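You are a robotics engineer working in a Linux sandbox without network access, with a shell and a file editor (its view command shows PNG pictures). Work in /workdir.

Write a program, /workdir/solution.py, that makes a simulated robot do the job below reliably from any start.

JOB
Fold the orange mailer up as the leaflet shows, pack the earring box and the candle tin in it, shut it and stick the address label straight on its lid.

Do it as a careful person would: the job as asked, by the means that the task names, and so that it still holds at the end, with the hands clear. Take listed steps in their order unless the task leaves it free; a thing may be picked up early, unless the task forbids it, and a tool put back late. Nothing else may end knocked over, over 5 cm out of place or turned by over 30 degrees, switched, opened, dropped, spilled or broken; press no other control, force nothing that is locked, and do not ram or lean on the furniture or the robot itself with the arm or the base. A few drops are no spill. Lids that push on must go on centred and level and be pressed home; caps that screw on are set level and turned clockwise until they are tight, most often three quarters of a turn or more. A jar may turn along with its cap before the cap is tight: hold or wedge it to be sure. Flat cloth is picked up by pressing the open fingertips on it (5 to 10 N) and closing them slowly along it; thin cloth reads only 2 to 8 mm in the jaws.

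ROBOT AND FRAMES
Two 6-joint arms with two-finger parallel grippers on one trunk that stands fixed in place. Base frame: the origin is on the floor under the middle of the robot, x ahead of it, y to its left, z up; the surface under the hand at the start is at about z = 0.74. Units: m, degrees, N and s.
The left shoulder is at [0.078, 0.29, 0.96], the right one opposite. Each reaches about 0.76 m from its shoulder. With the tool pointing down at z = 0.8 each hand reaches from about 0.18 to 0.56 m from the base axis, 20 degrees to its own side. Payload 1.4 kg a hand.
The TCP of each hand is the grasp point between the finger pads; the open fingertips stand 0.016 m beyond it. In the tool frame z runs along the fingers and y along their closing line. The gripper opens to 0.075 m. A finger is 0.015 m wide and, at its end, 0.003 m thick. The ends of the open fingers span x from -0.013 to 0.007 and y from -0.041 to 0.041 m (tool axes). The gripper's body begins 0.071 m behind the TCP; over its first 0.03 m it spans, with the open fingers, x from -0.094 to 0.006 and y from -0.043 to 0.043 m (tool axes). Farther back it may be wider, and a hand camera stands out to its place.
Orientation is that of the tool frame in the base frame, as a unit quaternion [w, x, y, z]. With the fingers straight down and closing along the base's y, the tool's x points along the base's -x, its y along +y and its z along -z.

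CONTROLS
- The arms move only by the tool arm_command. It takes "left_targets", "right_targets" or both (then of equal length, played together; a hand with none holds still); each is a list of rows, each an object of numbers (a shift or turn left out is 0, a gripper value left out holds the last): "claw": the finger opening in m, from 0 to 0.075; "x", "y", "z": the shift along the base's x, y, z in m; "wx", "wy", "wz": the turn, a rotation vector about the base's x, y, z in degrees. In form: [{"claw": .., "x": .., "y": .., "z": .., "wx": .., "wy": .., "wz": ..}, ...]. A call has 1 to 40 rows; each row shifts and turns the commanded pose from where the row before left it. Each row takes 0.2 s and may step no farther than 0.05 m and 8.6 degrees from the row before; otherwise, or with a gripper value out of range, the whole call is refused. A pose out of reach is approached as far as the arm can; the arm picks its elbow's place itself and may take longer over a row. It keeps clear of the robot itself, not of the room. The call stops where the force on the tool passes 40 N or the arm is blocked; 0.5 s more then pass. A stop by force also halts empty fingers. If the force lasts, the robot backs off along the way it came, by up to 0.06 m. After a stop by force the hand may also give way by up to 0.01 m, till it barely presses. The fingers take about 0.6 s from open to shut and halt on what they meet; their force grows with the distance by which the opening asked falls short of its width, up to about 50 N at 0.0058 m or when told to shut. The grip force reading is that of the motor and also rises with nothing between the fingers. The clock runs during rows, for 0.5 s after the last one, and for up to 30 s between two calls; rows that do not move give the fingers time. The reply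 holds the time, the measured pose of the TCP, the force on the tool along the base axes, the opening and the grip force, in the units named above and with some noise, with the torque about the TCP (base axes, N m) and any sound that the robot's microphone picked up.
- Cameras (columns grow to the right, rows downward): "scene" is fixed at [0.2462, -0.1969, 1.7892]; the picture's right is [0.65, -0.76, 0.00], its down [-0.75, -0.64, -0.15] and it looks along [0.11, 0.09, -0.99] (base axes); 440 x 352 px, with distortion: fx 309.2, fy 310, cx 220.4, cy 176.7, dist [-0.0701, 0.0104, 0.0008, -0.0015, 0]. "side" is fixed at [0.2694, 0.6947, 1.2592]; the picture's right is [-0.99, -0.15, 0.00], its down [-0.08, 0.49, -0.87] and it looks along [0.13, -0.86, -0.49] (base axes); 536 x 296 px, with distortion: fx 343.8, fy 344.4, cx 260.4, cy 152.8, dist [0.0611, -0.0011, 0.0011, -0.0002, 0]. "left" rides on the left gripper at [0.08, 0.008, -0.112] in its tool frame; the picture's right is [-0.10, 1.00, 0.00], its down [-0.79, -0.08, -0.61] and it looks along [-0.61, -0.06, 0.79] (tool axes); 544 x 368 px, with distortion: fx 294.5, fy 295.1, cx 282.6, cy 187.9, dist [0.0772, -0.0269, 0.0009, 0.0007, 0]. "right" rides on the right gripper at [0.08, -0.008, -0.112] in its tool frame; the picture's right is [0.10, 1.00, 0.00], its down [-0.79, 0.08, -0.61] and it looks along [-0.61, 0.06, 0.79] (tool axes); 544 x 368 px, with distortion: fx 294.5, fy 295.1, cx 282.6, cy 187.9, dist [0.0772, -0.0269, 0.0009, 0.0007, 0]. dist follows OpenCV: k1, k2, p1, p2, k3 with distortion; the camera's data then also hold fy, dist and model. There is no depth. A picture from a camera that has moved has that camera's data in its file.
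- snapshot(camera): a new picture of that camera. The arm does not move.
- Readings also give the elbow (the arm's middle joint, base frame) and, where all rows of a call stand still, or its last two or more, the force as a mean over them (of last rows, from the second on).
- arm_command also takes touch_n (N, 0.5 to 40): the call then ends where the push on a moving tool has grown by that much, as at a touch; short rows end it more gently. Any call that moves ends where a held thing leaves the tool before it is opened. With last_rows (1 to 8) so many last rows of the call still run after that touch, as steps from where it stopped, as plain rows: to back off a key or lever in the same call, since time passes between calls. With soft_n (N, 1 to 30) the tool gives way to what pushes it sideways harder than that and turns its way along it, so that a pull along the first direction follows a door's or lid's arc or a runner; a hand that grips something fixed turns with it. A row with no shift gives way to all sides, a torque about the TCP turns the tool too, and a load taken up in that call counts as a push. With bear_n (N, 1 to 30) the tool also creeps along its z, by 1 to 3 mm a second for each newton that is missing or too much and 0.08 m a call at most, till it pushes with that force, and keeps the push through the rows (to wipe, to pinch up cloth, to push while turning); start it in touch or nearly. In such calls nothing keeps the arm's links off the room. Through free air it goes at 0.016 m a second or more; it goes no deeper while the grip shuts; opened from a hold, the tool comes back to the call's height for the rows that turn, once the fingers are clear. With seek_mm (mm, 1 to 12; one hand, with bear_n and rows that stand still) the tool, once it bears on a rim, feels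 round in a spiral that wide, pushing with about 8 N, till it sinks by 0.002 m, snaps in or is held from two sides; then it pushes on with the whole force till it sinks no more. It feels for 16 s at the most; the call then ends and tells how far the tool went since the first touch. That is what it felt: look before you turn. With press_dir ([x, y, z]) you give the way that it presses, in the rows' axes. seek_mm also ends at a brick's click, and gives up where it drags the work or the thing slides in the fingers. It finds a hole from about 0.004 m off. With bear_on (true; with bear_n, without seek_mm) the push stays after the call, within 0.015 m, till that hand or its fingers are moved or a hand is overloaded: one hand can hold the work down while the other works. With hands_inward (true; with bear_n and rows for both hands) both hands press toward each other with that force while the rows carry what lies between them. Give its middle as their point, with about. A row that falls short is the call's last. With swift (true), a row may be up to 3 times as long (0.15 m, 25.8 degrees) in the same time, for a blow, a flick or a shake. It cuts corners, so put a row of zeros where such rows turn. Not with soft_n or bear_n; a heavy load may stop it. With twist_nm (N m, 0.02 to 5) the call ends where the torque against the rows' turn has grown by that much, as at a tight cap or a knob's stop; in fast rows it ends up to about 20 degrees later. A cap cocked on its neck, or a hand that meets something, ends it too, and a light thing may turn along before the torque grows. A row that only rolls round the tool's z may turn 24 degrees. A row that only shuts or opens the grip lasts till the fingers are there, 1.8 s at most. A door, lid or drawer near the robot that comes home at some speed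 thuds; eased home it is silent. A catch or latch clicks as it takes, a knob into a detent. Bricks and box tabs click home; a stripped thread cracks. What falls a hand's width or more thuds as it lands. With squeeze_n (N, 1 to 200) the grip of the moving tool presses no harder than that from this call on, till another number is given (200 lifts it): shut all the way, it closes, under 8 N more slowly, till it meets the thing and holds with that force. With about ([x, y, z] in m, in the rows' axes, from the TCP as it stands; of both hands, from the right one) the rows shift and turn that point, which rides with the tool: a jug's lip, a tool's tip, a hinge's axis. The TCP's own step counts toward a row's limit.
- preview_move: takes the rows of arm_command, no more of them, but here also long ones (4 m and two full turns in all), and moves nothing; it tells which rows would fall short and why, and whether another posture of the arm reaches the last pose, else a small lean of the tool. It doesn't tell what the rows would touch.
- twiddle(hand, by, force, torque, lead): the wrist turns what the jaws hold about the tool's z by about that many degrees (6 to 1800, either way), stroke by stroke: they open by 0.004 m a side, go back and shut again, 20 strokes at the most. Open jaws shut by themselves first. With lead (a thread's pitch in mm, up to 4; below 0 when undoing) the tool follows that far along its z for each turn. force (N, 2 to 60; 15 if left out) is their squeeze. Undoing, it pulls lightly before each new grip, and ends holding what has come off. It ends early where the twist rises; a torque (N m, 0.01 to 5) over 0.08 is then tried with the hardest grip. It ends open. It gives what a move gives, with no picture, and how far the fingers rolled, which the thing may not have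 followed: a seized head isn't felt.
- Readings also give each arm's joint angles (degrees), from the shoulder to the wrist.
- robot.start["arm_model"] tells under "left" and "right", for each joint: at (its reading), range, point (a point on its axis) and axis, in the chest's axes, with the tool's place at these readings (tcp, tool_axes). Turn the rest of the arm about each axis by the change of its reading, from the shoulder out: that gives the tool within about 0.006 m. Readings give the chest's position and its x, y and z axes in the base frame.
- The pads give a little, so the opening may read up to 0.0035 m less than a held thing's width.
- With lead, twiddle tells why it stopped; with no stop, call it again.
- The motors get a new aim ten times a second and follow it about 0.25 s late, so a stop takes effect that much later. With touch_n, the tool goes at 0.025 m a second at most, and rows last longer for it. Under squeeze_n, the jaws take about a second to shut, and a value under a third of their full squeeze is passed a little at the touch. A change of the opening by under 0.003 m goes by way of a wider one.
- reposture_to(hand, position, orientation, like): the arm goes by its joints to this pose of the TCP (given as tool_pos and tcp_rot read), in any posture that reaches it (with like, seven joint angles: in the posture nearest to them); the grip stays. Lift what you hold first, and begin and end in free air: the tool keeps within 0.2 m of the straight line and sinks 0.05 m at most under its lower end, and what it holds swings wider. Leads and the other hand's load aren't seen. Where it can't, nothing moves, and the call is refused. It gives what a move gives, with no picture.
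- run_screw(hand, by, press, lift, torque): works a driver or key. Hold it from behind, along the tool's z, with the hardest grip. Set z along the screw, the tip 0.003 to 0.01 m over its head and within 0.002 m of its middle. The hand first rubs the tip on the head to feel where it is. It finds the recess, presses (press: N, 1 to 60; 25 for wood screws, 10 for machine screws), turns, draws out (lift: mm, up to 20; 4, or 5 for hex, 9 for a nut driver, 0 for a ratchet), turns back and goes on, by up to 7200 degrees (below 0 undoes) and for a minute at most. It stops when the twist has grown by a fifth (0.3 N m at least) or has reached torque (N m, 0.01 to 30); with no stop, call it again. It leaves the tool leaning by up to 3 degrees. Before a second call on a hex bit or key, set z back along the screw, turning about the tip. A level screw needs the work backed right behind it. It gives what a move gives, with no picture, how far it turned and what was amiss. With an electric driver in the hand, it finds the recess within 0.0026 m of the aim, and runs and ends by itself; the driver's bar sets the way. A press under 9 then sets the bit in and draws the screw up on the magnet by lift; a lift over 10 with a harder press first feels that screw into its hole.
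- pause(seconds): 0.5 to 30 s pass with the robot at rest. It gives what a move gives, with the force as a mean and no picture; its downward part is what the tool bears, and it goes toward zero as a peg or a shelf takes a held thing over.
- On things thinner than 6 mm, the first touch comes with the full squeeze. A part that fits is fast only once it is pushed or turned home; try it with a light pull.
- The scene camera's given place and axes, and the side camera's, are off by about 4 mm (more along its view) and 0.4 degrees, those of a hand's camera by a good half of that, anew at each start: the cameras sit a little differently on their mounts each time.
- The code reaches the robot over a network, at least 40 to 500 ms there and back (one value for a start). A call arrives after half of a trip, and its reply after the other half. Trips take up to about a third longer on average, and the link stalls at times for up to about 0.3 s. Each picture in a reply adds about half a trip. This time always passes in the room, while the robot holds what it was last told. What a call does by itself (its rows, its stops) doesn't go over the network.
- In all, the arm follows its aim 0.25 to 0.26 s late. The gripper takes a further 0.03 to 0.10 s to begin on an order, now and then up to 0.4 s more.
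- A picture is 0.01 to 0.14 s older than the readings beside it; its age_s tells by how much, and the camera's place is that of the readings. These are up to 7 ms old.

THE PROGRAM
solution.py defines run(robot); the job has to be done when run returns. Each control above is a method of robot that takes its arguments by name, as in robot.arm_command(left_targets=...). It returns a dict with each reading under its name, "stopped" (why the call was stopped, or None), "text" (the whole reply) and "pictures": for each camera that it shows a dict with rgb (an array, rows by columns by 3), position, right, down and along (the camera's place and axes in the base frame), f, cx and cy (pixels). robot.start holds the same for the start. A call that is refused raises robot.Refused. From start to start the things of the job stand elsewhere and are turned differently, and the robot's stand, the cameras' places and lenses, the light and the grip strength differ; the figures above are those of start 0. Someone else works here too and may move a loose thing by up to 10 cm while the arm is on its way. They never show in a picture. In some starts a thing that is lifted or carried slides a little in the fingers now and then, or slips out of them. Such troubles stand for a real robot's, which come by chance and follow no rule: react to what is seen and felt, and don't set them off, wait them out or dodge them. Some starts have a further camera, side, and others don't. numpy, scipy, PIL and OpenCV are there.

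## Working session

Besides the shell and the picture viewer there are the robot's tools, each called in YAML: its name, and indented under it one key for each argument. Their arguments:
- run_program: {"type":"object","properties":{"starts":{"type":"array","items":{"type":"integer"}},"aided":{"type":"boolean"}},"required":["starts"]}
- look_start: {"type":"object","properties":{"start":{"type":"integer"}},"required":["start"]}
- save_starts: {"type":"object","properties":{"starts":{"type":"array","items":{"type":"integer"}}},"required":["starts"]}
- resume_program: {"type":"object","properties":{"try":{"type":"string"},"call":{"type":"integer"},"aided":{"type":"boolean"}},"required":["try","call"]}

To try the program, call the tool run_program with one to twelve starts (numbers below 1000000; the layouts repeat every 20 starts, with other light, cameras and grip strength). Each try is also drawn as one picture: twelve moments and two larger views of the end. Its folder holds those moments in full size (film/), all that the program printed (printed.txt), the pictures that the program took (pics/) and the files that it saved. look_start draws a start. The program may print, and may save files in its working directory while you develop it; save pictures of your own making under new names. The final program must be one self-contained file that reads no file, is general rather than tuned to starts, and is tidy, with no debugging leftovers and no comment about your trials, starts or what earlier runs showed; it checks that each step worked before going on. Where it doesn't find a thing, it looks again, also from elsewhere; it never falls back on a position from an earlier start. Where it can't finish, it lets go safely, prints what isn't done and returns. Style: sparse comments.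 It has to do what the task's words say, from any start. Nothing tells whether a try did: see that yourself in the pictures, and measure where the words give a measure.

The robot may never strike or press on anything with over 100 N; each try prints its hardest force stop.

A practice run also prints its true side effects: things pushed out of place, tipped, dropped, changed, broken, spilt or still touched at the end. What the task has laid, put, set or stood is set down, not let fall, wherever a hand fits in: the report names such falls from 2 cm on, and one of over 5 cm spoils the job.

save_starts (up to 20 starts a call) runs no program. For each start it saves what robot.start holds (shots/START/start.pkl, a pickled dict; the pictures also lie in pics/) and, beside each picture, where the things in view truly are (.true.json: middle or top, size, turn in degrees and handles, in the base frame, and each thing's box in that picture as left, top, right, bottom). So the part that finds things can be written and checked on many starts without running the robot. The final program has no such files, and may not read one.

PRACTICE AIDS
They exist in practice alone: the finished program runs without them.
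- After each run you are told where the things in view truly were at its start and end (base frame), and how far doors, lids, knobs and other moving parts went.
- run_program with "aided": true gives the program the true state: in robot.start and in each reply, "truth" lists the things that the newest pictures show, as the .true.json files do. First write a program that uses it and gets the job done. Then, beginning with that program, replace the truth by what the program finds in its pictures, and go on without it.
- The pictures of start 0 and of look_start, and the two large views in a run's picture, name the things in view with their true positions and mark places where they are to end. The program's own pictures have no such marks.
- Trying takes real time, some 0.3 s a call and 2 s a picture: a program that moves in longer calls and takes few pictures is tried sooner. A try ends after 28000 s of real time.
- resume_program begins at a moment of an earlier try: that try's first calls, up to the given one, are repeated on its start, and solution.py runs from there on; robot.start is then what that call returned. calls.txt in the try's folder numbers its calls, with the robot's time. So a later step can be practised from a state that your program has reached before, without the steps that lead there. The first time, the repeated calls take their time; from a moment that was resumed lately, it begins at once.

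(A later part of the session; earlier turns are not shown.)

```bash
cd /workdir && cat src/hands.py
```

```text
from vision import *

# ---------------------------------------------------------------- moving and looking round the mailer

PARK = {h: Way((165, SIDE[h] * 230, 225), tilt(-90, 10), 40) for h in HANDS}
FLAT = dict({name: 0.0 for name in NAMES[1:]}, x=420, y=0, yaw=0, on_back=True)
SURVEY = {'left': [(420, 320, 0), (560, 220, 0), (330, 420, 0), (330, 150, 0), (560, 420, 0), (450, 0, 0)],
          'right': [(450, -300, 40), (570, -280, 40), (330, -300, 40), (450, -120, 40)]}
AIMS = np.array([tilt(*a) for a in np.random.default_rng(0).uniform((-220, -35, -45), (40, 40, 45), (4000, 3))])


class Moved(Trouble):
    pass


def offset(a, b):
    """How far apart two states place the mailer."""
    return np.hypot(np.hypot(a['x'] - b['x'], a['y'] - b['y']), 2 * wrap(a['yaw'] - b['yaw']))


class Hands(Rig):
    """Waypoints are given in the mailer's frame for the right hand at work; with s = -1 they are mirrored."""

    def __init__(self, robot):
        super().__init__(robot)
        self.state, self.things, self.s = dict(FLAT), {}, 1
        self.room = self.scene = self.tape = self.doubt = self.alarm = None
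        self.grips, self.packed, self.locked, self.missed = {}, {}, set(), np.zeros(3)

    # ------------------------------------------------ moves

    def roles(self):
        """The working hand and the other one."""
        return HANDS[::-self.s]

    def placed(self, hand, way):
        """A hand that holds the mailer keeps to the pose at which it took it."""
        return (way if self.s > 0 else way.mirrored()).moved(*place(self.grips.get(hand, pose_of(self.state))))

    def clearance(self, taking=None):
        """A measure of a body's distance from all that stands about, except from goods being taken and their table."""
        boxes = TRUNK + [box for state in (self.state, self.doubt) if state for box in panel_boxes(shape(state))]
        boxes += [(rz(pose[2]), np.array([*pose[:2], 9]), np.array([28, 24, 9])) for n, pose in self.things.items()
                  if n in GOODS and n != taking]
        solids = stack(boxes)

        def clear(body):
            (x, y, z), radii = body[0].T, body[1]
            around = self.room.gaps(body[0]) if self.room else np.min([z - 80, 600 + 0.45 * z - x, y + 410], 0)
            return min(gap(body, solids), (np.minimum(around, z + 30 * bool(taking)) - radii).min())
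        return clear

    def fly(self, goals, margin=20):
        """Free travel to waypoints in the world; a hand that is in the way is parked first."""
        clear = self.clearance()
        for hand in goals:
            arm = self.arms[hand]
            out = Way(arm.tip(), arm.forward(arm.q)[1], arm.claw, speed=120).back(40)
            q, room = arm.inverse(out.p, out.R)
            if room > 3 and not arm.lost and clear(arm.body()) < min(8, clear(arm.body(q)) - 8):
                self.play_ways({hand: [out]})
        ends = {h: self.arms[h].laden(self.arms[h].inverse(w.p, w.R)[0], w.claw) for h, w in goals.items()}
        leader = next(iter(goals))
        other = HANDS[leader == 'left']
        busy = other in self.grips or self.arms[other].load
        if not busy and apart(ends[leader], self.arms[other].body()) < (15 if other in goals else 40):
            self.travel({other: PARK[other].but(claw=self.arms[other].claw)}, clear, margin)
        self.travel(goals, clear, margin)

    def park(self, *hands):
        if self.tape is None:
            self.fly({h: PARK[h].by(x=40, z=50, claw=0) if self.arms[h].load else PARK[h] for h in hands})

    def play_ways(self, paths, settle=False, firm=False, **options):
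        """With firm, the hand is meant to press hard and a stop by force is no trouble."""
        stop = self.move(paths, **options)
        if stop and not (firm and 'force' in stop):
            raise Trouble(f'a move was stopped: {stop}')
        if settle:
            free = {h: ways[-1] for h, ways in paths.items() if h not in self.grips and not ways[-1].force.any()}
            if any(norm(self.arms[h].tip(way.finger) - way.tip) > 15 for h, way in free.items()):
                raise Moved('a hand has met something on its way')
            self.settle(*free)

    def go(self, work=None, other=None):
        if self.tape is not None:
            return self.do(work and [work], other and [other])
        self.fly({h: self.placed(h, w) for h, w in zip(self.roles()[::-1], (other, work)) if w})

    def do(self, work=None, other=None, **options):
        paths = {h: [self.placed(h, w) for w in ways] for h, ways in zip(self.roles(), (work, other)) if ways}
        if self.tape is None:
            return self.play_ways(paths, **options)
        for leg in range(max(map(len, paths.values()))):
            self.tape.append({h: ways[min(leg, len(ways) - 1)] for h, ways in paths.items()})

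    def pinched(self, hand, what):
        if self.tape is None and self.arms[hand].opening < 1:
            raise Trouble(f'the {what} is not between the fingers')

    def recover(self, trouble):
        """Backs the hands out along their fingers, the one that holds the mailer last, after setting down what they carry."""
        print(trouble)
        order = sorted(HANDS, key=lambda hand: hand in self.grips)
        self.tape, self.grips, clear = None, {}, self.clearance()
        for hand in order:
            arm = self.arms[hand]
            try:
                if arm.lost:
                    self.anchor(arm)
                here = Way(arm.tip(), arm.forward(arm.q)[1], arm.claw, speed=60)
                if arm.load and not arm.load['width']:
                    # the label would cling to an opened finger, so it is kept
                    self.move({hand: [here.by(z=max(110 - here.tip[2], 10))]})
                    continue
                if arm.load and not arm.dropped():
                    self.move({hand: [here.but(tip=(*here.tip[:2], 4), speed=25)]}, touch_n=8)
                    here = here.but(tip=arm.tip())
                elif clear(arm.body()) > 15 and not arm.push.any():
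                    arm.load = None
                    continue
                arm.load, here = None, here.but(claw=min(arm.opening + 26, 75) if arm.opening > 4 or arm.claw < 1 else arm.claw)
                self.move({hand: [here]}, hold=3)
                self.move({hand: [here.back(25).by(z=np.clip(80 - here.tip[2], 15, 60)), here.back(40).by(z=max(95 - here.tip[2], 20))]},
                          squeeze_n=200)
            except Trouble as further:
                print(further)

    def wait(self, seconds):
        if self.tape is None:
            self.call('pause', seconds=seconds)

    def expect(self, **angles):
        """Notes the creases' new angles; a name that ends in _ means the working hand's side."""
        self.state = {**self.state, **{self.crease(n): a for n, a in angles.items()}}
        if self.tape is not None:
            self.tape.append({'card': shape(self.state)})

    def crease(self, name):
        return name[:-1].replace('_', ' ') + '-+'[self.s > 0] if name.endswith('_') else name

    def angle(self, name):
        return self.state[self.crease(name)]

    # ------------------------------------------------ pictures

    def view(self, camera, slack=None):
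        picture = self.call('snapshot', camera=camera)['pictures'][camera]
        bodies = [a.body(claw=a.opening) for a in self.arms.values()]
        if camera == 'scene':
            return View(picture, *(self.scene or camera_of(picture)), bodies, slack or (0.5, 0.03))
        arm = self.arms[camera]
        return View(picture, *arm.camera(joints_of(arm, picture), arm.drag), bodies, slack or (0.7, 0.12))

    def vantages(self, hand, target, distances, other, ray=None, margin=45):
        """Free poses from which the hand's camera sees the target, those that look along the ray first."""
        arm, clear = self.arms[hand], self.clearance()
        rays = AIMS @ arm.lens[1] @ [0, -0.17, 0.985]
        order = np.argsort(-rays @ ray) if ray is not None else np.arange(len(rays))
        for k in order[rays[order, 2] < (-0.5 if ray is None else max(-0.5, ray[2]))][:1500]:
            eye = target - np.interp(k % 7, (0, 6), distances) * rays[k]
            way = Way(eye - AIMS[k] @ (arm.lens[0] - TIP), AIMS[k], 75)
            q, room = arm.inverse(way.p, way.R, False)
            if room > 8:
                body = arm.body(q, 75)
                sight = np.linspace(eye, target, 12)[:-3], np.zeros(9)
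                if min(clear(body), apart(body, other), folded(q, arm.sg) + 20) > margin and apart(sight, other) > 10:
                    yield way, q

    def watch(self, distances=(260, 360), **aims):
        """Points the hands' cameras along (target, ray). Returns the hands that got there."""
        goals = {}
        for hand, (target, ray) in aims.items():
            arm, other = self.arms[hand], self.arms[HANDS[hand == 'left']]
            if arm.load:
                continue
            there = goals.get(other.name, PARK[other.name] if other.name in aims else None)
            body = other.body(other.inverse(there.p, there.R)[0], 75) if there else other.body()
            options = list(islice(self.vantages(hand, np.array(target, float), distances, body, np.array(ray)), 6))
            if options:
                goals[hand] = min(options, key=lambda option: norm(option[1] - arm.q))[0]
        if goals:
            self.fly(goals)
            self.wait(0.5)
        return list(goals)

    def sweep(self, hand):
        """The fixed camera's view, then the hand's views of its part of the table."""
        yield self.view('scene')
        for spot in SURVEY[hand]:
            if self.watch((330, 420), **{hand: (spot, (0.3, 0, -1))}):
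                yield self.view(hand)

    def hinges(self):
        """The creases that can still move."""
        fast = [n + '-+'[s > 0] for s in self.locked for n in ('outer', 'top', 'inner', 'front ear', 'back ear')]
        return [n for n in NAMES[1:] if n not in fast]

    def judge(self, views, state, loose):
        """Fits a guess of the state. Returns its score, the state and the share of the edges that were found."""
        slack = {n: 14 if n in loose else 4 if state[n] > 3 else 0.7 for n in self.hinges()}
        views = [copy.copy(v) for v in views]
        state = fit(views, state, dict(x=12, y=12, yaw=6), (22, 16, 11))[0]
        state, evidence = fit(views, state, dict(slack, x=8, y=8, yaw=4), (12, 8, 5, 3, 2))
        found, sought = sum(evidence['found'].values()), sum(evidence['sought'].values())
        if state['lid'] > 60 and any(shows_goods(view, state) for view in views):
            found = 0
        return found - 0.6 * (sought - found) + match(views, state) / 100, state, found / (sought + 30)

    def look(self, *hands, before=None, loose=()):
        """Measures the mailer. Creases that should have changed since the state before may have stayed behind."""
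        if self.tape is not None:
            return
        views, before = [self.view(camera) for camera in ('scene',) + hands], before or self.state
        changed = [n for n in self.hinges() if abs(self.state[n] - before[n]) > 14]
        standing = bool(self.state['back'] > 30 and self.state['lid'] < 40)
        loose = changed + [self.crease(n) for n in loose] + ['back'] * standing
        groups = [changed] * (len(changed) > 1) + [[n] for n in changed]
        changes = [{'back': self.state['back'] + sway} for sway in (-12, 12) if standing]
        changes += [{n: before[n] for n in self.hinges() + ['x', 'y', 'yaw', 'on_back']}] * bool(changed)
        changes += [{n: before[n] + share * (self.state[n] - before[n]) for n in group} for group in groups for share in (0, 0.5, 1)]

        def weigh(*guesses):
            best = max((self.judge(views, guess, loose) for guess in guesses), key=first)
            best = max(best, self.judge(views, best[1], loose), key=first) if changed else best
            for change in changes:
                if any(abs(best[1][n] - change[n]) > 6 for n in change if n in PANELS):
                    rival = self.judge(views, {**best[1], **change}, loose)
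                    best = rival if rival[0] > best[0] + 12 else best
            return best

        best = weigh(self.state)
        guesses = [self.state] + [before] * bool(changed) + [dict(self.state, on_back=not self.state['on_back'])] * standing
        for view in views:
            if best[2] < 0.55 or norm(pose_of(best[1])[:2] - pose_of(self.state)[:2]) > 25 and view is views[0]:
                found = [find_mailer(view, guess, guess['yaw'] + np.arange(-60, 61, 6)) for guess in guesses]
                best = max(best, weigh(*filter(None, found)), key=first) if any(found) else best
        if best[2] < 0.4:
            raise Trouble('the mailer does not look as it should')
        self.state, self.doubt = best[1], None

    def inspect(self, before=None):
        """Looks at the mailer from both sides. Where that fails, it is sought from above and looked at from elsewhere."""
        for ahead, inward in ((0.3, 0.6), (0.6, 0.3), (0, 0.4)):
            self.doubt = before
            middle = place(pose_of(self.state))[1] + [0, 0, 30]
            try:
                return self.look(*self.watch(**{h: (middle, (ahead, -inward * SIDE[h], -0.75)) for h in HANDS}), before=before)
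            except Trouble as trouble:
                self.recover(trouble)
            self.park(*HANDS)
            view = self.view('scene')
            flags = (False, True) if self.state['back'] > 30 else (True,)
            guesses = [find_mailer(view, dict(self.state, on_back=flag), range(-180, 180, 6)) for flag in flags]
            self.state = max(filter(None, guesses), key=lambda guess: self.judge([view], guess, ())[0], default=self.state)
        raise Trouble('the mailer has been lost from sight')

    def confirm(self, *hands):
        """Makes sure that the mailer is still in its place. With a hand's view, its new measures are kept."""
        if self.tape is not None:
            return
        known = self.state
        try:
            self.look(*hands)
        except Trouble:
            # a mailer that the fixed camera finds nowhere lies hidden under the hands
            if hands:
                raise
        moved = offset(self.state, known) > 15
        # an alarm that a closer look has proved false is not raised again
        if moved and not (self.alarm and offset(self.alarm, known) < 7):
            self.alarm = known
            raise Moved('the mailer has been moved')
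        self.state = self.state if hands and not moved else known

    # ------------------------------------------------ survey

    def locate_blank(self):
        for view in self.sweep('left'):
            state = find_mailer(view, FLAT, range(-180, 180, 5))
            if state:
                return fit([view], state, dict(x=20, y=20, yaw=10))[0]
        raise Trouble('the flat mailer is nowhere to be seen')

    def sights(self, hand):
        """Fits the hand's camera to the blank from widely different postures."""
        arm, R, t = self.arms[hand], *place(pose_of(self.state))
        ways, joints = zip(*islice(self.vantages(hand, t + R @ [0, 40, 0], (250, 400), self.arms[HANDS[hand == 'left']].body()), 120))
        distance, order = norm(np.array(joints)[:, None] - np.array(joints)), []
        while len(order) < min(10, len(ways)):
            order.append(distance[order].min(0).argmax() if order else distance.sum(0).argmin())
        found = []
        for k in sorted(order[:6], key=lambda k: joints[k][5]) + order[6:]:
            self.fly({hand: ways[k]}, 35)
            self.wait(0.5)
            view = self.view(hand, (25, 5))
            evidence = fit([view], self.state, {}, (30, 22, 15, 10, 6, 4, 2.5, 2, 2))[1]
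            if sum(evidence['found'].values()) > max(90, 0.7 * sum(evidence['sought'].values())):
                found.append((arm, arm.q.copy(), arm.drag.copy(), view, weight_of(evidence)))
            if len(found) == 6:
                break
        return found

    def survey(self):
        """Calibrates the arms and the fixed camera on the flat blank, and maps the table."""
        self.fly(PARK, 35)
        self.state = self.locate_blank()
        for _ in range(3):
            fixed, sights, seen = [self.view('scene', (5, 0.4))], [], self.state
            self.room = Room(fixed, [], seen, {})
            for hand in HANDS:
                sights.append(self.sights(hand))
                fixed.append(self.view('scene'))
                self.fly({hand: PARK[hand]}, 35)
            self.state = self.locate_blank()
            if norm(pose_of(self.state)[:2] - pose_of(seen)[:2]) < 4 and min(map(len, sights)) >= 3:
                pose, misfit = calibrate(list(self.arms.values()), sights[0] + sights[1], pose_of(seen))
                if misfit < 2:
                    break
        else:
            raise Trouble('the cameras could not be calibrated on the mailer')
        self.state = posed(seen, pose)
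        fit(fixed[:1], self.state, {}, (22, 15, 8, 4, 2.5, 2))
        self.scene = fixed[0].p, fixed[0].R
        for view in fixed:
            view.p, view.R = self.scene
        others = [self.view(h) for h in self.watch((330, 420), **{h: (SURVEY[h][0], (0.3, 0, -1)) for h in HANDS})]
        fixed.append(self.view('scene'))
        self.room = Room(fixed, others, self.state, {})
        for name in GOODS + (LABEL,):
            self.seek(name, fixed[:2] + others)
        self.room = Room(fixed, others, self.state, self.things)

    def seek(self, name, views=()):
        """Finds a thing on the table, in the given views or else in new ones."""
        allowed = (GRID[..., 0] > self.room.front) & (GRID[..., 0] < 780) & (GRID[..., 1] > self.room.right)
        allowed &= (self.room.low < 30) | (self.room.tall < 30) if name == LABEL else GRID[..., 1] < 620
        found = [f for f in (find(view, name, allowed) for view in views) if f]
        fresh = self.sweep(HANDS[name == LABEL])
        while not found or max(f[1] for f in found) < 1.15:
            view = next(fresh, None)
            if view is None:
                break
            found += filter(None, [find(view, name, allowed)])
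        if not found:
            raise Trouble(f'the {name} is nowhere to be seen')
        self.things[name] = max(found, key=second)[0]
```

```bash
cd /workdir && cat src/core.py
```

```text
"""Folds the mailer, packs it, shuts it and labels it.

Lengths are in mm and angles in degrees. The world frame is the robot's base frame lifted to the table top.
"""
import copy
import re
from contextlib import suppress
from functools import partial
from itertools import islice, product
from operator import itemgetter

import cv2
import numpy as np
from scipy.ndimage import map_coordinates
from scipy.optimize import least_squares
from scipy.spatial.transform import Rotation

TABLE = np.array([0, 0, 740.0])
HANDS = ('left', 'right')
SIDE = {'left': 1, 'right': -1}
EYE = np.eye(3)
first, second = itemgetter(0), itemgetter(1)


class Trouble(Exception):
    pass


# ---------------------------------------------------------------- geometry

def rx(a):
    c, s = np.cos(np.radians(a)), np.sin(np.radians(a))
    return np.array([[1, 0, 0], [0, c, -s], [0, s, c]])


def ry(a):
    c, s = np.cos(np.radians(a)), np.sin(np.radians(a))
    return np.array([[c, 0, s], [0, 1, 0], [-s, 0, c]])


def rz(a):
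    c, s = np.cos(np.radians(a)), np.sin(np.radians(a))
    return np.array([[c, -s, 0], [s, c, 0], [0, 0, 1]])


def turn(v):
    return cv2.Rodrigues(np.radians(np.asarray(v, float)))[0]


def unturn(R):
    return np.degrees(Rotation.from_matrix(R).as_rotvec())


def wrap(a):
    return (a + 180) % 360 - 180


def polar(r, a):
    return r * np.array([np.cos(np.radians(a)), np.sin(np.radians(a))])


def heading(v):
    return np.degrees(np.arctan2(v[1], v[0]))


def norm(v):
    return np.sqrt(np.sum(np.square(v), -1))


def place(pose):
    """Axes and origin of a pose (x, y, yaw) on the table."""
    return rz(pose[2]), np.array([pose[0], pose[1], 0.0])


DOWN = np.diag([-1.0, 1.0, -1.0])


def tilt(az, pitch=0, roll=0):
    """Tool down, its slanted side facing az degrees left of +y; pitch tips it that way, roll to its left."""
    return rz(90 + az) @ ry(-pitch) @ rx(roll) @ DOWN


def lean(az, x, y):
    """Tool down, its slanted side facing az, with its body leaning toward +x and +y by these angles."""
    return turn((-y, x, 0)) @ tilt(az)


# ---------------------------------------------------------------- arms

LIMITS = np.array([[-148, 173], [-88, 118], [2, 175], [-88, 88], [2, 178], [-118, 118]], float)
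STIFFNESS = np.array([85, 85, 85, 15, 15, 12.0]) * 1000
DEAD_BAND = np.array([0.27, 0.75, 0.46, 0.42, 0.42, 0.42])
PLAY = np.array([0.15, 0.06, 0, 0, 0.04, 0.04])
FLEX = np.array([0, 0.05, 0.03, 0.38, 0.37, 0.3])
BEYOND = np.triu(np.tile([0, 1.3, 1.0, 0.45, 0.35, 0.65], (6, 1)))
SHOULDER = np.array([60, 300, 220.9])
UPPER, FORE, WRIST, BEND = 264, 252.5, 74.4, 13.65
FLANGE = np.array([44, 0, 166.3])
TIP, HEEL = np.array([-1, 0, 16.0]), np.array([6, 0, -71.0])


def chain(q, sg):
    """TCP, tool axes, and a point and direction of each joint's axis."""
    o = SHOULDER * [1, sg, 1]
    R = rz(-sg * q[0])
    points, axes = [o], [np.array([0, 0, -sg * 1.0])]
    for step, angle in (((20, 0, 0), q[1]), ((0, 0, UPPER), q[2] - BEND), ((0, 0, FORE), q[3] + BEND)):
        o = o + R @ step
        points.append(o)
        axes.append(R[:, 1])
        R = R @ ry(angle)
    o = o + WRIST * R[:, 2]
    axes.append(-sg * R[:, 0])
    R = R @ rx(-sg * (q[4] - 90))
    axes.append(-sg * R[:, 2])
    R = R @ rz(-sg * q[5])
    return o + R @ FLANGE, R, np.array(points + [o, o]), np.array(axes)


def solve(p, R, sg):
    """Joint angles for a TCP pose, and how much farther the arm could stretch."""
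    w = p - R @ FLANGE - SHOULDER * [1, sg, 1]
    az = heading(w)
    M = rz(-az) @ R
    pitch = np.arctan2(M[0, 2], M[2, 2]) % (2 * np.pi)
    r = np.hypot(w[0], w[1]) - 20 - WRIST * np.sin(pitch)
    z = w[2] - WRIST * np.cos(pitch)
    e = np.arccos(min(1, max(-1, (r * r + z * z - UPPER ** 2 - FORE ** 2) / (2 * UPPER * FORE))))
    q2 = np.degrees(np.arctan2(r, z) - np.arctan2(FORE * np.sin(e), UPPER + FORE * np.cos(e)))
    q3 = np.degrees(e) + BEND
    q = np.array([-sg * az, q2, q3, np.degrees(pitch) - q2 - q3,
                  90 + sg * np.degrees(np.arcsin(min(1, max(-1, M[1, 2])))),
                  -sg * np.degrees(np.arctan2(M[1, 0], M[1, 1]))])
    return q, UPPER + FORE - np.hypot(r, z)


def sag(q, sg):
    """How far the joints give under the arm's weight without the readings showing it."""
    _, R, J, axes = chain(q, sg)
    centres = np.array([J[1], (J[1] + J[2]) / 2, (J[2] + J[3]) / 2, (J[3] + J[4]) / 2, J[4] + 20 * R[:, 2],
                        J[4] + R @ [10, 0, 80]])
    lever = BEYOND @ centres - BEYOND.sum(1)[:, None] * J
    torque = 9.81e-3 * (lever[:, 0] * axes[:, 1] - lever[:, 1] * axes[:, 0])
    return FLEX * torque + 0.11 * np.tanh(torque / [1, 0.3, 0.3, 0.1, 0.1, 0.5])


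BLADE = np.array([(-1, 2, 13, 4), (-5, 3, 3, 7), (-3, 5, -12, 9), (-19, 5, -12, 9), (-5, 8, -33, 12), (-25, 8, -33, 12),
                  (-42, 8, -33, 12), (-6, 12, -55, 14), (-32, 12, -55, 14), (-58, 12, -55, 14), (-82, 12, -58, 13)], float)
PALM = np.array([(x, y, -76, 17) for x in (-80, -56, -32, -8) for y in (-28, 0, 28)]
                + [(-44, 0, z, 33) for z in (-105, -130, -155, -180)]
                + [(x, 0, -122, 10) for x in (0, 20, 40, 60)] + [(90, 0, -123, 25)], float)
LINKS = 11
TRUNK = [(EYE, np.array([0, 0, 130]), np.array([145, 450, 25])), (EYE, np.array([0, 0, 460]), np.array([70, 70, 350]))]


def spheres(q, sg, claw):
    """Centres and radii of spheres that cover an arm from its elbow on, the fingers first."""
    p, R, J, axes = chain(q, sg)
    blade = BLADE + [0, claw / 2, 0, 0]
    hand = np.vstack([blade, blade * [1, -1, 1, 1], PALM])
    links = np.vstack([J[4] + np.outer([-15, 30, 70], sg * axes[4]), J[3] + np.outer([-15, 15], axes[3]),
                       J[2] + np.outer(np.arange(6) / 6, J[3] - J[2])])
    return np.vstack([p + hand[:, :3] @ R.T, links]), np.concatenate([hand[:, 3], np.full(len(links), 38)])


def folded(q, sg):
    """How far the hand stays from its own upper arm and shoulder."""
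    if q[2] < 110:
        return np.inf
    J = chain(q, sg)[2]
    axis = np.vstack([J[0] - [0, 0, 45], np.linspace(J[1], J[2], 7)])
    return apart([part[:-LINKS] for part in spheres(q, sg, 75)], (axis, np.full(8, 34)))


def stack(boxes):
    return [np.array(column) for column in zip(*boxes)]


TRUNK_BOXES = stack(TRUNK)


def gap(body, boxes):
    """The least distance of the spheres from the boxes (stacked axes, centres, half sizes)."""
    centres, radii = body
    R, c, half = boxes
    return (norm(np.maximum(np.abs((centres - c[:, None]) @ R) - half[:, None], 0)) - radii).min()


def apart(a, b):
    return (norm(a[0][:, None] - b[0]) - a[1][:, None] - b[1]).min()


def route(start, goal, room, margin):
    """Joint waypoints that keep room(q) over the margin, except close to the two ends."""
    lever = np.resize([7, 7, 5, 4, 3, 2.0], len(start))
    far = lambda a, b: norm((a - b) * lever)
    ends = [(q, room(q) - 3) for q in (start, goal)]

    def free(a, b):
        steps = np.linspace(a, b, int(far(a, b) / 12) + 2)[1:]
        return all(room(q) >= min([margin] + [r + 0.15 * far(q, e) for e, r in ends]) for q in steps)

    if free(start, goal):
        return [start, goal]
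    if len(start) > 6:
        return None
    rng = np.random.default_rng(0)
    trees = [[[start]], [[goal]]]
    for k in range(1500):
        spread = 15 + k / 15
        aim = np.clip(start + rng.random() * (goal - start) + spread * rng.uniform(-1, 1, 6), *(LIMITS + [5, -5]).T)
        a = min(trees[k % 2], key=lambda path: far(path[-1], aim))
        q = a[-1] + (aim - a[-1]) * min(1, 80 / far(aim, a[-1]))
        again, stretch = solve(*chain(q, 1)[:2], 1)
        if stretch < 4 or np.abs(again - q).max() > 0.1 or not free(a[-1], q):
            continue
        trees[k % 2].append(a + [q])
        b = min(trees[1 - k % 2], key=lambda path: far(path[-1], q))
        if free(q, b[-1]):
            path = (a + [q] + b[::-1])[::1 - 2 * (k % 2)]
            for _ in range(40):
                i, j = np.sort(rng.uniform(0, len(path) - 1, 2))
                u, v = (path[int(t)] + t % 1 * (path[int(t) + 1] - path[int(t)]) for t in (i, j))
                if int(j) > int(i) and free(u, v):
                    path = path[:int(i) + 1] + [u, v] + path[int(j) + 1:]
            return path
    return None


class Way:
    """A waypoint: a fingertip's place (finger +1 or -1, 0 for their middle) and the force it exerts."""

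    def __init__(self, tip, R, claw, finger=0, force=(0, 0, 0), speed=150):
        self.tip, self.R, self.claw, self.finger, self.speed = np.asarray(tip, float), R, claw, finger, speed
        self.force = np.asarray(force, float)
        self.p = self.tip - R @ (TIP + [0, finger * claw / 2, 0])

    def but(self, **changes):
        """A copy with these changes and, unless one is given, no force."""
        return Way(**{'tip': self.tip, 'R': self.R, 'claw': self.claw, 'finger': self.finger, 'speed': self.speed, **changes})

    def by(self, x=0, y=0, z=0, **changes):
        return self.but(tip=self.tip + [x, y, z], **changes)

    def back(self, distance, **changes):
        return self.but(tip=self.tip - distance * self.R[:, 2], **changes)

    def moved(self, R, t):
        return self.but(tip=R @ self.tip + t, R=R @ self.R, force=R @ self.force)

    def mirrored(self):
        flip = np.array([-1, 1, 1])
        return self.but(tip=flip * self.tip, R=flip[:, None] * self.R * [1, -1, 1], finger=-self.finger,
                        force=flip * self.force)


class Arm:
    """One arm. Its error holds the joints' offsets, the shift and turn of its base, and those of its camera."""

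    def __init__(self, name, reply):
        self.name, self.sg = name, SIDE[name]
        self.bias, self.drag = np.zeros(6), np.zeros(6)
        self.correct(np.r_[np.zeros(10), -0.8, np.zeros(7)])
        self.read(reply)
        self.claw = self.opening
        self.lost = self.reset = False
        self.load, self.contact = None, TIP
        self.resync()

    def correct(self, error):
        self.error, self.offset, self.Rb = error, error[:6], turn(error[9:12])
        shoulder = SHOULDER * [1, self.sg, 1]
        self.tb = shoulder + error[6:9] - self.Rb @ shoulder
        along = np.array([-0.6092, -self.sg * 0.06, 0.7907])
        right = np.cross(along, [0, 0, 1])
        self.lens = np.array([79.5, self.sg * 7.8, -111.7]), np.c_[right, np.cross(along, right), along]
        self.lens = self.lens[0], self.lens[1] / norm(self.lens[1].T)

    def read(self, reply):
        w, x, y, z = reply[self.name + '_tcp_rot']
        self.seen = 1000 * np.array(reply[self.name + '_tool_pos']) - TABLE, Rotation.from_quat([x, y, z, w]).as_matrix()
        self.q = solve(*self.seen, self.sg)[0]
        self.opening = 1000 * reply[self.name + '_opening']

    def resync(self):
        self.sent, self.aim, self.push = self.seen, self.q.copy(), np.zeros(3)
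        self.drag = np.zeros(6)

    def forward(self, q):
        """The true pose of the TCP at these readings."""
        p, R = chain(q + self.offset + sag(q + self.offset, self.sg), self.sg)[:2]
        return self.Rb @ p + self.tb, self.Rb @ R

    def inverse(self, p, R, exact=True):
        """The readings for a true pose, and the room left to the limits (mm of stretch or degrees)."""
        q, stretch = solve((p - self.tb) @ self.Rb, self.Rb.T @ R, self.sg)
        q = q - self.offset - (sag(q - sag(q, self.sg), self.sg) if exact else 0)
        return q, min((q - LIMITS[:, 0]).min(), (LIMITS[:, 1] - q).min(), stretch)

    def body(self, q=None, claw=None):
        centres, radii = spheres((self.q if q is None else q) + self.offset, self.sg, self.claw if claw is None else claw)
        return centres @ self.Rb.T + self.tb, radii

    def laden(self, q, claw):
        """The body with one more sphere for what the hand carries."""
        centres, radii = self.body(q, claw)
        if not self.load:
            return centres, radii
        p, R = self.forward(q)
        return np.vstack([centres, p + self.load['ahead'] * R[:, 2]]), np.r_[radii, self.load['radius']]

    def dropped(self):
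        return bool(self.load) and self.opening < self.load['width'] - 6

    def camera(self, q, drag):
        p, R = self.forward(q - PLAY * drag)
        Rc = R @ self.lens[1]
        return p + R @ self.lens[0] + Rc @ self.error[12:15], Rc @ turn(self.error[15:])

    def tip(self, finger=0):
        p, R = self.forward(self.q - PLAY * self.drag)
        return p + R @ (TIP + [0, finger * self.opening / 2, 0])

    def give(self, q, force):
        """Joint deflections that make the hand exert this force at its point of contact."""
        p, R, points, axes = chain(q, self.sg)
        return np.degrees(np.cross(axes, p + R @ self.contact - points) @ force / STIFFNESS)

    def softness(self, q, direction):
        """How many mm the fingertip gives for each newton along this direction."""
        p, R, points, axes = chain(q, self.sg)
        return (np.cross(axes, p + R @ TIP - points) @ direction) ** 2 @ (1 / STIFFNESS)

    def steps(self, a, b):
        """How many rows the leg from state a to waypoint b needs."""
        p, R, force = a
        q = self.inverse(b.p, b.R, False)[0]
        sunk = norm(chain(q + self.give(q, b.force - force), self.sg)[0] - chain(q, self.sg)[0])
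        spin = norm(unturn(b.R @ R.T))
        return int(np.ceil(max((norm(b.p - p) + sunk) / (0.2 * b.speed), spin / min(6.0, 1 + 0.045 * b.speed), 1) - 1e-6))

    def row(self, p, R, force, claw):
        q = self.inverse(p, R)[0]
        if np.abs(q - self.aim).max() > 0.01:
            self.drag = np.clip(self.drag + (q - self.aim) / 0.08, -1, 1)
        self.aim, self.push, self.claw, self.reset = q, force, claw, False
        p, R = chain(q + self.drag * (DEAD_BAND + PLAY) - self.bias + self.give(q, force), self.sg)[:2]
        shift, spin = p - self.sent[0], unturn(R @ self.sent[1].T)
        scale = min(1, 49 / (norm(shift) + 1e-9), 8.5 / (norm(spin) + 1e-9))
        shift, spin = shift * scale, spin * scale
        self.sent = self.sent[0] + shift, turn(spin) @ self.sent[1]
        row = dict(zip(('x', 'y', 'z', 'wx', 'wy', 'wz'), map(float, np.r_[shift / 1000, spin])))
        return dict(row, claw=float(np.clip(claw / 1000, 0, 0.075)))


class Rig:
    def __init__(self, robot):
        self.robot = robot
        self.arms = {h: Arm(h, robot.start) for h in HANDS}
        self.text = ''

    def call(self, control, **arguments):
        try:
            reply = getattr(self.robot, control)(**arguments)
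        except self.robot.Refused as refusal:
            for arm in self.arms.values():
                arm.lost |= arm.name + '_targets' in arguments
            raise Trouble(f'a call was refused: {refusal}') from None
        if 'left_tool_pos' in reply:
            for arm in self.arms.values():
                arm.read(reply)
        self.text += reply['text']
        return reply

    def move(self, paths, hold=0, contact=TIP, **options):
        """Plays the hands' waypoints leg by leg together. Returns why it stopped early, or None."""
        arms = [self.arms[h] for h in paths]
        for a in arms:
            a.contact = contact
        state = {a.name: (*a.forward(a.aim), a.push) for a in arms}
        plan = {a.name: [] for a in arms}
        for leg in range(max(map(len, paths.values()))):
            ways = {a.name: paths[a.name][min(leg, len(paths[a.name]) - 1)] for a in arms}
            n = max(a.steps(state[a.name], ways[a.name]) for a in arms)
            for a in arms:
                (p, R, force), w = state[a.name], ways[a.name]
                spin = unturn(w.R @ R.T)
                for t in np.arange(1, n + 1) / n:
                    plan[a.name].append((p + t * (w.p - p), turn(t * spin) @ R, force + t * (w.force - force), w.claw))
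                state[a.name] = w.p, w.R, w.force
        return self.play({h: rows + rows[-1:] * hold for h, rows in plan.items()}, **options)

    def play(self, plan, **options):
        count, done, shortfalls = len(next(iter(plan.values()))), 0, 0
        while done < count:
            part = {h: rows[done:done + 40] for h, rows in plan.items()}
            for a in self.arms.values():
                # a stop takes the push off an idle hand too
                if a.reset and a.name not in plan and a.push.any():
                    part[a.name] = [(*a.forward(a.aim), a.push, a.claw)] * min(40, count - done)
            reply = self.call('arm_command', **options,
                              **{h + '_targets': [self.arms[h].row(*s) for s in rows] for h, rows in part.items()})
            stop, short = reply['stopped'], re.search(r'out of reach.*?row (\d+).*?short by ([\d.]+) m and ([\d.]+)', reply['text'])
            if not stop and 'out of reach' not in reply['text']:
                done += 40
                continue
            for a in self.arms.values():
                if a.name in plan:
                    a.resync()
                    a.lost |= not stop
                elif stop:
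                    a.sent, a.reset = a.seen, True
            if stop:
                row = re.search(r'row (\d+)', stop)
                if 'left the tool' not in stop or not row or any(a.dropped() for a in self.arms.values()):
                    return stop
                done += max(int(row[1]) - 1, 1)
                continue
            # a row that falls only a little short is passed over
            shortfalls += 1
            if not short or float(short[2]) > 0.03 or float(short[3]) > 10 or shortfalls > 6:
                return 'out of reach'
            done += int(short[1])
            for name in plan:
                self.anchor(self.arms[name])
        return None

    def anchor(self, arm):
        """After a row out of reach the commanded pose is unknown; this sets it to the present one."""
        p, R = arm.seen
        with suppress(Trouble):
            self.call('reposture_to', hand=arm.name, position=((p + TABLE) / 1000).tolist(),
                      orientation=np.roll(Rotation.from_matrix(R).as_quat(), 1).tolist())
            arm.lost = False
        arm.resync()
        arm.sent = p, R

    def travel(self, goals, clear, margin=20):
        """Takes the hands through free air to these waypoints, together where they can, else in the given order."""
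        arms = [self.arms[h] for h in goals]
        ends = []
        for a in arms:
            if a.lost:
                self.anchor(a)
            q, room = a.inverse(goals[a.name].p, goals[a.name].R)
            if room < 0:
                raise Trouble(f'the {a.name} hand cannot reach {goals[a.name].tip.round()}')
            ends.append(q)
            a.bias *= 1 - min(0.7, np.abs(q - a.aim).max() / 60)
        idle = [a.body() for a in self.arms.values() if a not in arms]

        def room(q):
            moving = [a.laden(joints, max(a.opening, goals[a.name].claw)) for a, joints in zip(arms, q.reshape(-1, 6))]
            return min(*map(clear, moving), *map(folded, q.reshape(-1, 6), [a.sg for a in arms]), apart(*moving, *idle) - 12)

        path = route(np.concatenate([a.aim for a in arms]), np.concatenate(ends), room, margin)
        if path is None and len(arms) > 1:
            for h in goals:
                self.travel({h: goals[h]}, clear, margin)
            return
        if path is None and margin > 8:
            return self.travel(goals, clear, margin / 2)
        if path is None:
            raise Trouble(f'no free way for the {arms[0].name} hand')
        fine = np.vstack([path[:1]] + [np.linspace(a, b, 12)[1:] for a, b in zip(path, path[1:])]).reshape(-1, len(arms), 6)
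        cost = np.full(len(fine) - 1, 1e-6)
        for k, a in enumerate(arms):
            poses = [chain(q, a.sg)[:2] for q in fine[:, k]]
            cost = np.maximum(cost, [max(norm(p1 - p0) / 42, norm(unturn(R1 @ R0.T)) / 7.5)
                                     for (p0, R0), (p1, R1) in zip(poses, poses[1:])])
        clock = np.r_[0, np.cumsum(cost)]
        ticks = np.linspace(0, clock[-1], int(clock[-1]) + 2)[1:]
        plan = {}
        for k, a in enumerate(arms):
            joints = np.array([np.interp(ticks, clock, column) for column in fine[:, k].T]).T
            plan[a.name] = [(*a.forward(q), np.zeros(3), goals[a.name].claw) for q in joints]
        stop = self.play(plan)
        if stop:
            raise Trouble(f'a move through free air was stopped: {stop}')

    def settle(self, *hands, within=1.2):
        """Takes out what friction has left, for hands in free air."""
        for _ in range(2):
            rows = {}
            for a in map(self.arms.get, hands):
                p, R = a.forward(a.aim)
                if norm(p + R @ TIP - a.tip()) < within:
                    continue
                miss = a.aim - a.q + PLAY * a.drag
                way = np.where(np.abs(a.drag) > 0.99, a.drag, np.sign(miss))
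                a.bias = np.clip(a.bias - np.where(way == a.drag, miss, 0), -1.5, 1.5)
                # a joint that has overshot goes back and comes again from the same side
                a.drag = np.where(miss * way < -0.08, -1.3 * way, way)
                rows[a.name + '_targets'] = [a.row(p, R, a.push, a.claw) for _ in range(2)]
                a.drag = way
                rows[a.name + '_targets'] += [a.row(p, R, a.push, a.claw) for _ in range(2)]
            if not rows:
                return
            self.call('arm_command', **rows)
```

```bash
cd /workdir && sed -n 290,352p src/task.py; cat dev/rp.py; cat dev/wrap.py; cat dev/ov.sh dev/lg.sh
```

```text
        push = 8.5
        for e in (0, 12, 30, 48, 66, 84, 102, 120, 136):
            way = crank(e, push)
            self.do([way], [hold.but(force=way.force * [0, -1, 0], speed=70)])
            push = np.clip(self.needed(way), 6, 12) if e else push
            # a flap that is bent too far would not bind on the front wall
            R, t = place(pose_of(self.state))
            y, z = ((self.arms[hand].tip() - t) @ R)[1:] - (53, 162)
            if self.tape is None and heading((z, -y)) > 113:
                break
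        self.wait(15)
        self.do([crank(a) for a in np.linspace(e - 11, 70, 3)] + [crank(70).but(tip=(120, 0, 200), speed=150)], [hold])
        self.expect(flap=79)
        self.do(other=[hold.but(claw=30)], hold=2)
        self.do(other=[hold.back(105, claw=30, speed=120)])
        self.grips = {}

    def fold_wing(self):
        """Cranks a lid wing round with the fingertip near its outer edge; the lid sways with the push."""
        def crank(e, push=0):
            way = np.clip(e - 8, -4, 62)
            x, y = polar(39, -e) + polar(np.interp(e - way, (0, 50, 95), (8, 6, 1)), 90 - e)
            y += np.interp(e, (0, 20, 80, 135), (rest, 47, 47, 58)) if push and start < 40 else rest
            return Way((72 + x, y, np.interp(e, (100, 160), (112, 106))), lean(-way, *polar(55, -way)), 2, 0, (*polar(push, -90 - e), 0), 80)

        hold = self.hold_front(36)
        rest, start = 51.5 + 115 / np.tan(np.radians(self.state['back'] + self.state['lid'] / 2)), self.angle('wing_') - 22
        self.go(crank(start).by(28, 10, 14))
        self.do([crank(start)], settle=True)
        push = 5.5
        for e in (0, 20, 40, 60, 80, 100, 120, 140, 160):
            if e > start + 12:
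                self.do([crank(e - 10, push * (e > 0)), crank(e, push)])
                push = np.clip(0.92 * self.needed(crank(e, push)), 4, 8) if e > start + 32 else push
        prop = self.s > 0 or self.state['wing+'] < 101
        if prop:
            # one wing has to lean in far enough to prop the tuck flap while the lid is shut
            self.do([crank(166, push + 1.2), crank(172, push + 2.8)])
        self.wait(15)
        self.do([crank(130), crank(100), crank(70), crank(70).but(tip=(135, -25, 130), speed=150)])
        self.expect(wing_=103 if prop else 97, back=85)
        self.leave_front(*hold)

    def shut_lid(self):
        """Swings the lid down with its corner in the V of the open fingers, which keeps the flap bent in."""
        def vee(angle, reach, claw, force=(0, 0), roll=0, speed=60):
            y, z = hinge + polar(100 - reach, 90 + angle) + polar(1.5, angle)
            return Way((0, y, z), rx(roll) @ tilt(90, 30), claw, -1, (0, *force), speed)

        (hand, holder), top = self.roles(), WALL_TOP.mirrored()
        self.go(other=top.by(z=45))
        self.confirm(holder)
        self.do(other=[top.by(z=10, speed=80)], settle=True)
        self.grips[holder] = pose_of(self.state)
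        self.press_down(top, (0, 0, -15))
        hinge, start = (51.5, 1.5) + polar(57.8, self.state['back']), self.state['back'] + self.state['lid'] - 90
        corner = vee(start, 10, 36).by(y=11)
        self.go(corner.by(25, 20, 62))
        self.confirm(holder)
        self.do([corner.by(y=2, z=38, speed=100), corner.by(y=1, z=26, speed=80)], settle=True)
        self.do([corner.by(z=1, force=(0, 0, -2), speed=40), corner.by(y=-2, z=-3, force=(0, 0, -5), speed=40)])
        swing = ((0, 16, (-0.5, -7), 0), (12, 20, (0.5, -7.5), 0), (25, 23, (2, -6.5), 0), (40, 26, (2.3, -5), 10),
                 (52, 26, (2.3, -4.2), 22), (60, 26, (2.3, -3.7), 30), (68, 26, (2, -3.2), 36))
"""offline replay helpers"""
import sys,pickle,glob,re,json; sys.path[:0]=['/workdir/src','/workdir/dev']
from task import *
import tools
from mock import M
np.set_printoptions(suppress=True,precision=1,linewidth=200)
def job(run,k,cls=Job):
    n=int(run.split('start')[1]); d=pickle.load(open(f'/workdir/runs/{run}/job{k:02d}.pkl','rb'))
    m=M(pickle.load(open(f'/workdir/shots/0/start.pkl','rb'))); j=cls(m)
    for h,a in d.pop('arms').items(): j.arms[h].__dict__.update(a); m.P[h]=[*j.arms[h].sent,j.arms[h].claw]
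    room=d.pop('room'); j.room=Room.__new__(Room); j.room.__dict__.update(room); j.__dict__.update(d); return j
def picfile(run,n,cam):
    """the k-th snapshot call's file"""
    calls=[l.split() for l in open(f'/workdir/runs/{run}/calls.txt') if l[0].isdigit()]
    shots=[int(c[0]) for c in calls if c[-1]=='snapshot']; files=[f for f in sorted(glob.glob(f'/workdir/runs/{run}/pics/*.png'),key=lambda f:int(f.split('/')[-1].split('_')[0])) if '/000_' not in f]
    shots=shots[-len(files):]
    f=files[shots.index(n)]; assert cam in f,(f,cam); return f
def views(run,n):
    seen,guess,k,state,A,p,s=pickle.load(open(f'/workdir/runs/{run}/look{n:03d}.pkl','rb')); V=[]
    for c,cam,d,bodies in seen:
        v=View(tools.loadpic(picfile(run,c,cam)),d['p'],d['R'],bodies,(1,1)); v.slack=d['slack']; V.append(v)
    return V,guess,k,state,A,p,s
def draw(V,states,path='/workdir/v/a.png',scale=1):
    ims=[]
    for v in V:
        im=cv2.resize(v.rgb.astype(np.uint8),None,fx=scale,fy=scale,interpolation=cv2.INTER_CUBIC)
        for st,col in zip(states,((0,255,0),(0,80,255),(255,0,255))):
            for n,(R,t) in shape(st).items():
                P=PANELS[n][3]@R.T+t
                if ((P-v.p)@v.R[:,2]).min()>15: cv2.polylines(im,[((v.project(P)+.5)*scale*8-4).astype(np.int32)],True,col,1,cv2.LINE_AA,3)
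        ims.append(im)
    tools.montage(ims,len(ims),path)
def handview(j,f,cam,claw=75):
    pic=tools.loadpic(f); a=j.arms[cam]; a.q=joints_of(a,pic)
    return View(pic,*a.camera(a.q,a.drag*0),[a.body(claw=claw)],(0.7,0.12))
import pickle,glob,os,time,traceback,sys
np.set_printoptions(suppress=True,precision=0,linewidth=220)
TRUE={'front wall':'front','back wall':'back','lid':'lid','tuck flap':'flap',**{a+' '+b:c+d for a,d in(('right','+'),('left','-')) for b,c in(('front ear','front ear'),('back ear','back ear'),('outer wall','outer'),('wall top','top'),('inner wall','inner'),('lid wing','wing'))}}
SHORT={n:{'front':'F','back':'B','lid':'L','flap':'T'}.get(n) or ''.join(w[0] for w in n.split())[:2].replace('fe','f').replace('be','b')+n[-1] for n in NAMES[1:]}
LOG=open('log.txt','w')
def log(*a): print(*a,file=LOG,flush=True)
def iv(v): return '('+' '.join('%.0f'%x for x in v)+')'
class Dev(Job):
    n=0; was={}; truth={}; t=0; seen=[]
    def call(s,control,**a):
        r=Job.call(s,control,**a); s.n+=1; s.t=r.get('t',s.t)
        if 'truth' in r: s.truth={t['name']:t for t in r['truth']}
        notes=[l for l in r['text'].split('\n') if not l.startswith(('t:','left_','right_','chest','truth','stops so far','stopped')) and 'joints allow' not in l and l.strip()]
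        if control!='snapshot' and (r['stopped'] or notes): log('  !',s.n,r['stopped'],*[x[:150] for x in notes])
        if control!='snapshot': s.reply=r
        now={k:np.array(t['centre'][:2])*1000 for k,t in s.truth.items() if k in('orange mailer',BOX,TIN)}
        for k,p in now.items():
            if k in s.was and norm(p-s.was[k])>25 and not s.grips and not any(a.load or a.push.any() for a in s.arms.values()): log('  JUMP',s.n,k,iv(p-s.was[k]))
        s.was={**s.was,**now}
        return r
    def angles(s): return {v:s.truth['orange mailer '+k]['now'] for k,v in TRUE.items() if 'orange mailer '+k in s.truth}
    def true_pose(s):
        m=s.truth.get('orange mailer'); b=s.truth.get('orange mailer back wall')
        if not m: return None
        if m['tilt']>4 and b and b['centre'][2]<0.746 and (l:=s.truth.get('orange mailer lid')):
            d=np.subtract(l['centre'],b['centre'])[:2]; yaw=heading(d)-90
            return np.r_[np.array(b['centre'][:2])*1000-80.4*d/norm(d),yaw]
        return np.r_[np.array(m['centre'][:2])*1000,m['yaw']]
    shown={}
    def real(s,full=True):
        p=s.true_pose(); e=pose_of(s.state); m=s.truth.get('orange mailer')
        o='' if p is None else iv(np.r_[((p-e)*[1,1,0]@rz(e[2]))[:2],wrap(p[2]-e[2])])+(' t%d'%m['tilt'] if m['tilt']>2 else '')
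        return o+' '+' '.join('%s%.0f'%(SHORT[n],a) for n,a in s.angles().items() if abs(a-s.shown.get(n,0))>(1.2 if n[:3] in('top','inn','bac') else 2.5) or full and abs(a)>2.5)
    def play_ways(s,paths,**k):
        try: Job.play_ways(s,paths,**k)
        finally:
            R,t=place(pose_of(s.state)); o=[]
            for h,w in paths.items():
                a=s.arms[h]; w=w[-1]; er=unturn(a.forward(a.q)[1]@w.R.T)@R; o.append('%s%s e%s F%s o%.1f'%(h[0],iv((w.tip-t)@R),iv((a.tip(w.finger)-w.tip)@R)+('r'+iv(er))*bool(norm(er)>1.5),iv(np.array(s.reply[h+'_wrist_force'])@R),a.opening))
            log('   ',s.n,*o,'|',s.real(False)); s.shown={**s.shown,**{n:a for n,a in s.angles().items() if abs(a-s.shown.get(n,0))>(1.2 if n[:3] in('top','inn','bac') else 2.5)}}
    def view(s,camera,slack=None):
        v=Job.view(s,camera,slack); s.pile={**getattr(s,'pile',{}),**s.truth}
        c=copy.copy(v); c.__dict__={k:x for k,x in v.__dict__.items() if k in('p','R','slack')}; s.seen=s.seen[-3:]+[(s.n,camera,c.__dict__,[a.body(claw=a.opening) for a in s.arms.values()])]
        return v
    def look(s,*hands,**k):
        if s.tape is not None: return
        guess=s.state; s.pile={}; t0=time.process_time()
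        try: Job.look(s,*hands,**k)
        finally:
            s.truth=s.pile; A=s.angles(); p=s.true_pose()
            pickle.dump((s.seen[-1-len(hands):],guess,k,s.state,A,p,s.s),open('look%03d.pkl'%s.n,'wb'))
            log('  LOOK',s.n,*[h[0] for h in hands],iv(pose_of(s.state)),'ob'*s.state['on_back'],' '.join('%s%.0f'%(SHORT[n],s.state[n]) for n in NAMES[1:] if abs(s.state[n])>2.5),'| true',s.real(),'| cpu %.1f'%(time.process_time()-t0))
    def seek(s,name,views=()):
        Job.seek(s,name,views); t=s.truth.get(name); log('  SEEK',s.n,name,iv(s.things[name]),t and iv([*np.array(t['centre'])*1000-TABLE,t['yaw'],t['tilt']]))
    def arrange(s,stages,plans):
        Job.arrange(s,stages,plans); log('  AT',s.n,iv(pose_of(s.state)),'s',s.s,'leeway %.0f'%s.leeway(s.rehearse(s.s,*stages)[0],pose_of(s.state)))
    def lid_gap(s): r=Job.lid_gap(s); log('  GAP',s.n,r); return r
    def label_turn(s,j): r=Job.label_turn(s,j); log('  TURN',s.n,r); return r
    def label_skew(s): r=Job.label_skew(s); log('  SKEW',s.n,r); return r
    def shove(s,path): log('  SHOVE',s.n,iv(path[0]),iv(path[-1])); return Job.shove(s,path)
    def recover(s,trouble): log('  TROUBLE',s.n,trouble); Job.recover(s,trouble)
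def run(robot):
    job=Dev(robot); first=0; start=int(re.search(r'start(\d+)',os.getcwd()).group(1))
    if RESUME:
        tr,first=RESUME[start] if isinstance(RESUME,dict) else RESUME
        class U(pickle.Unpickler):
            def find_class(s,m,n): return globals()[n] if n in('Arm','Room') else super().find_class(m,n)
        d=pickle.load(open(f'/workdir/runs/{tr}_start{start}/job{first:02d}.pkl','rb'))
        for h,a in d.pop('arms').items(): job.arms[h].__dict__.update(a)
        room=d.pop('room'); job.room=Room.__new__(Room); job.room.__dict__.update(room); job.__dict__.update(d)
    try:
        for k,(name,chore) in enumerate(job.chores()):
            if k<first: continue
            if k:
                d={a:b for a,b in job.__dict__.items() if a not in('robot','text','seen')}; d['arms']={h:a.__dict__ for h,a in job.arms.items()}; d['room']=job.room.__dict__
                pickle.dump(d,open('job%02d.pkl'%k,'wb'))
            if k>LAST: break
            log('==',k,name,'call',job.n,'t %.0f cpu %.0f'%(job.t,time.process_time())); chore()
            if not k: log('  room',job.room.front,job.room.right)
        log('END',job.n,job.t); print('reached the end')
    except Trouble as trouble:
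        job.recover(trouble); log('GAVE UP',name); print('gave up at',name)
    except Exception: traceback.print_exc(file=LOG); LOG.flush(); print('CRASH at',name)
for d in runs/$1_start*; do echo "## $d $(grep -c SHOVE $d/log.txt) shoves"; awk '/^==/{c=$2} /TROUBLE|JUMP|GAVE|END|Traceback|Error|  ! /{ if ($0!~/left the tool/ || $0~/click/) print c":"$0}' $d/log.txt | sed 's/stopped in row.*left the tool.*one//; s/ (the readings.*//; s/approached as far as the arm can//; s/None //' | cut -c1-130; grep -h "^label" $d/printed.txt; done
# sh dev/lg.sh RUNDIR FROM TO : compact log of chores FROM..TO-1
awk "/^== $2 /{p=1} /^== $3 /{p=0} p" runs/$1/log.txt | sed 's/o+90 t+90 i+90 f+9. b+..//; s/o-90 t-90 i-90 f-9. b-..//; s/ | cpu.*//; s/ [fbo][+-]\(89\|90\)//g' | cut -c1-170
```

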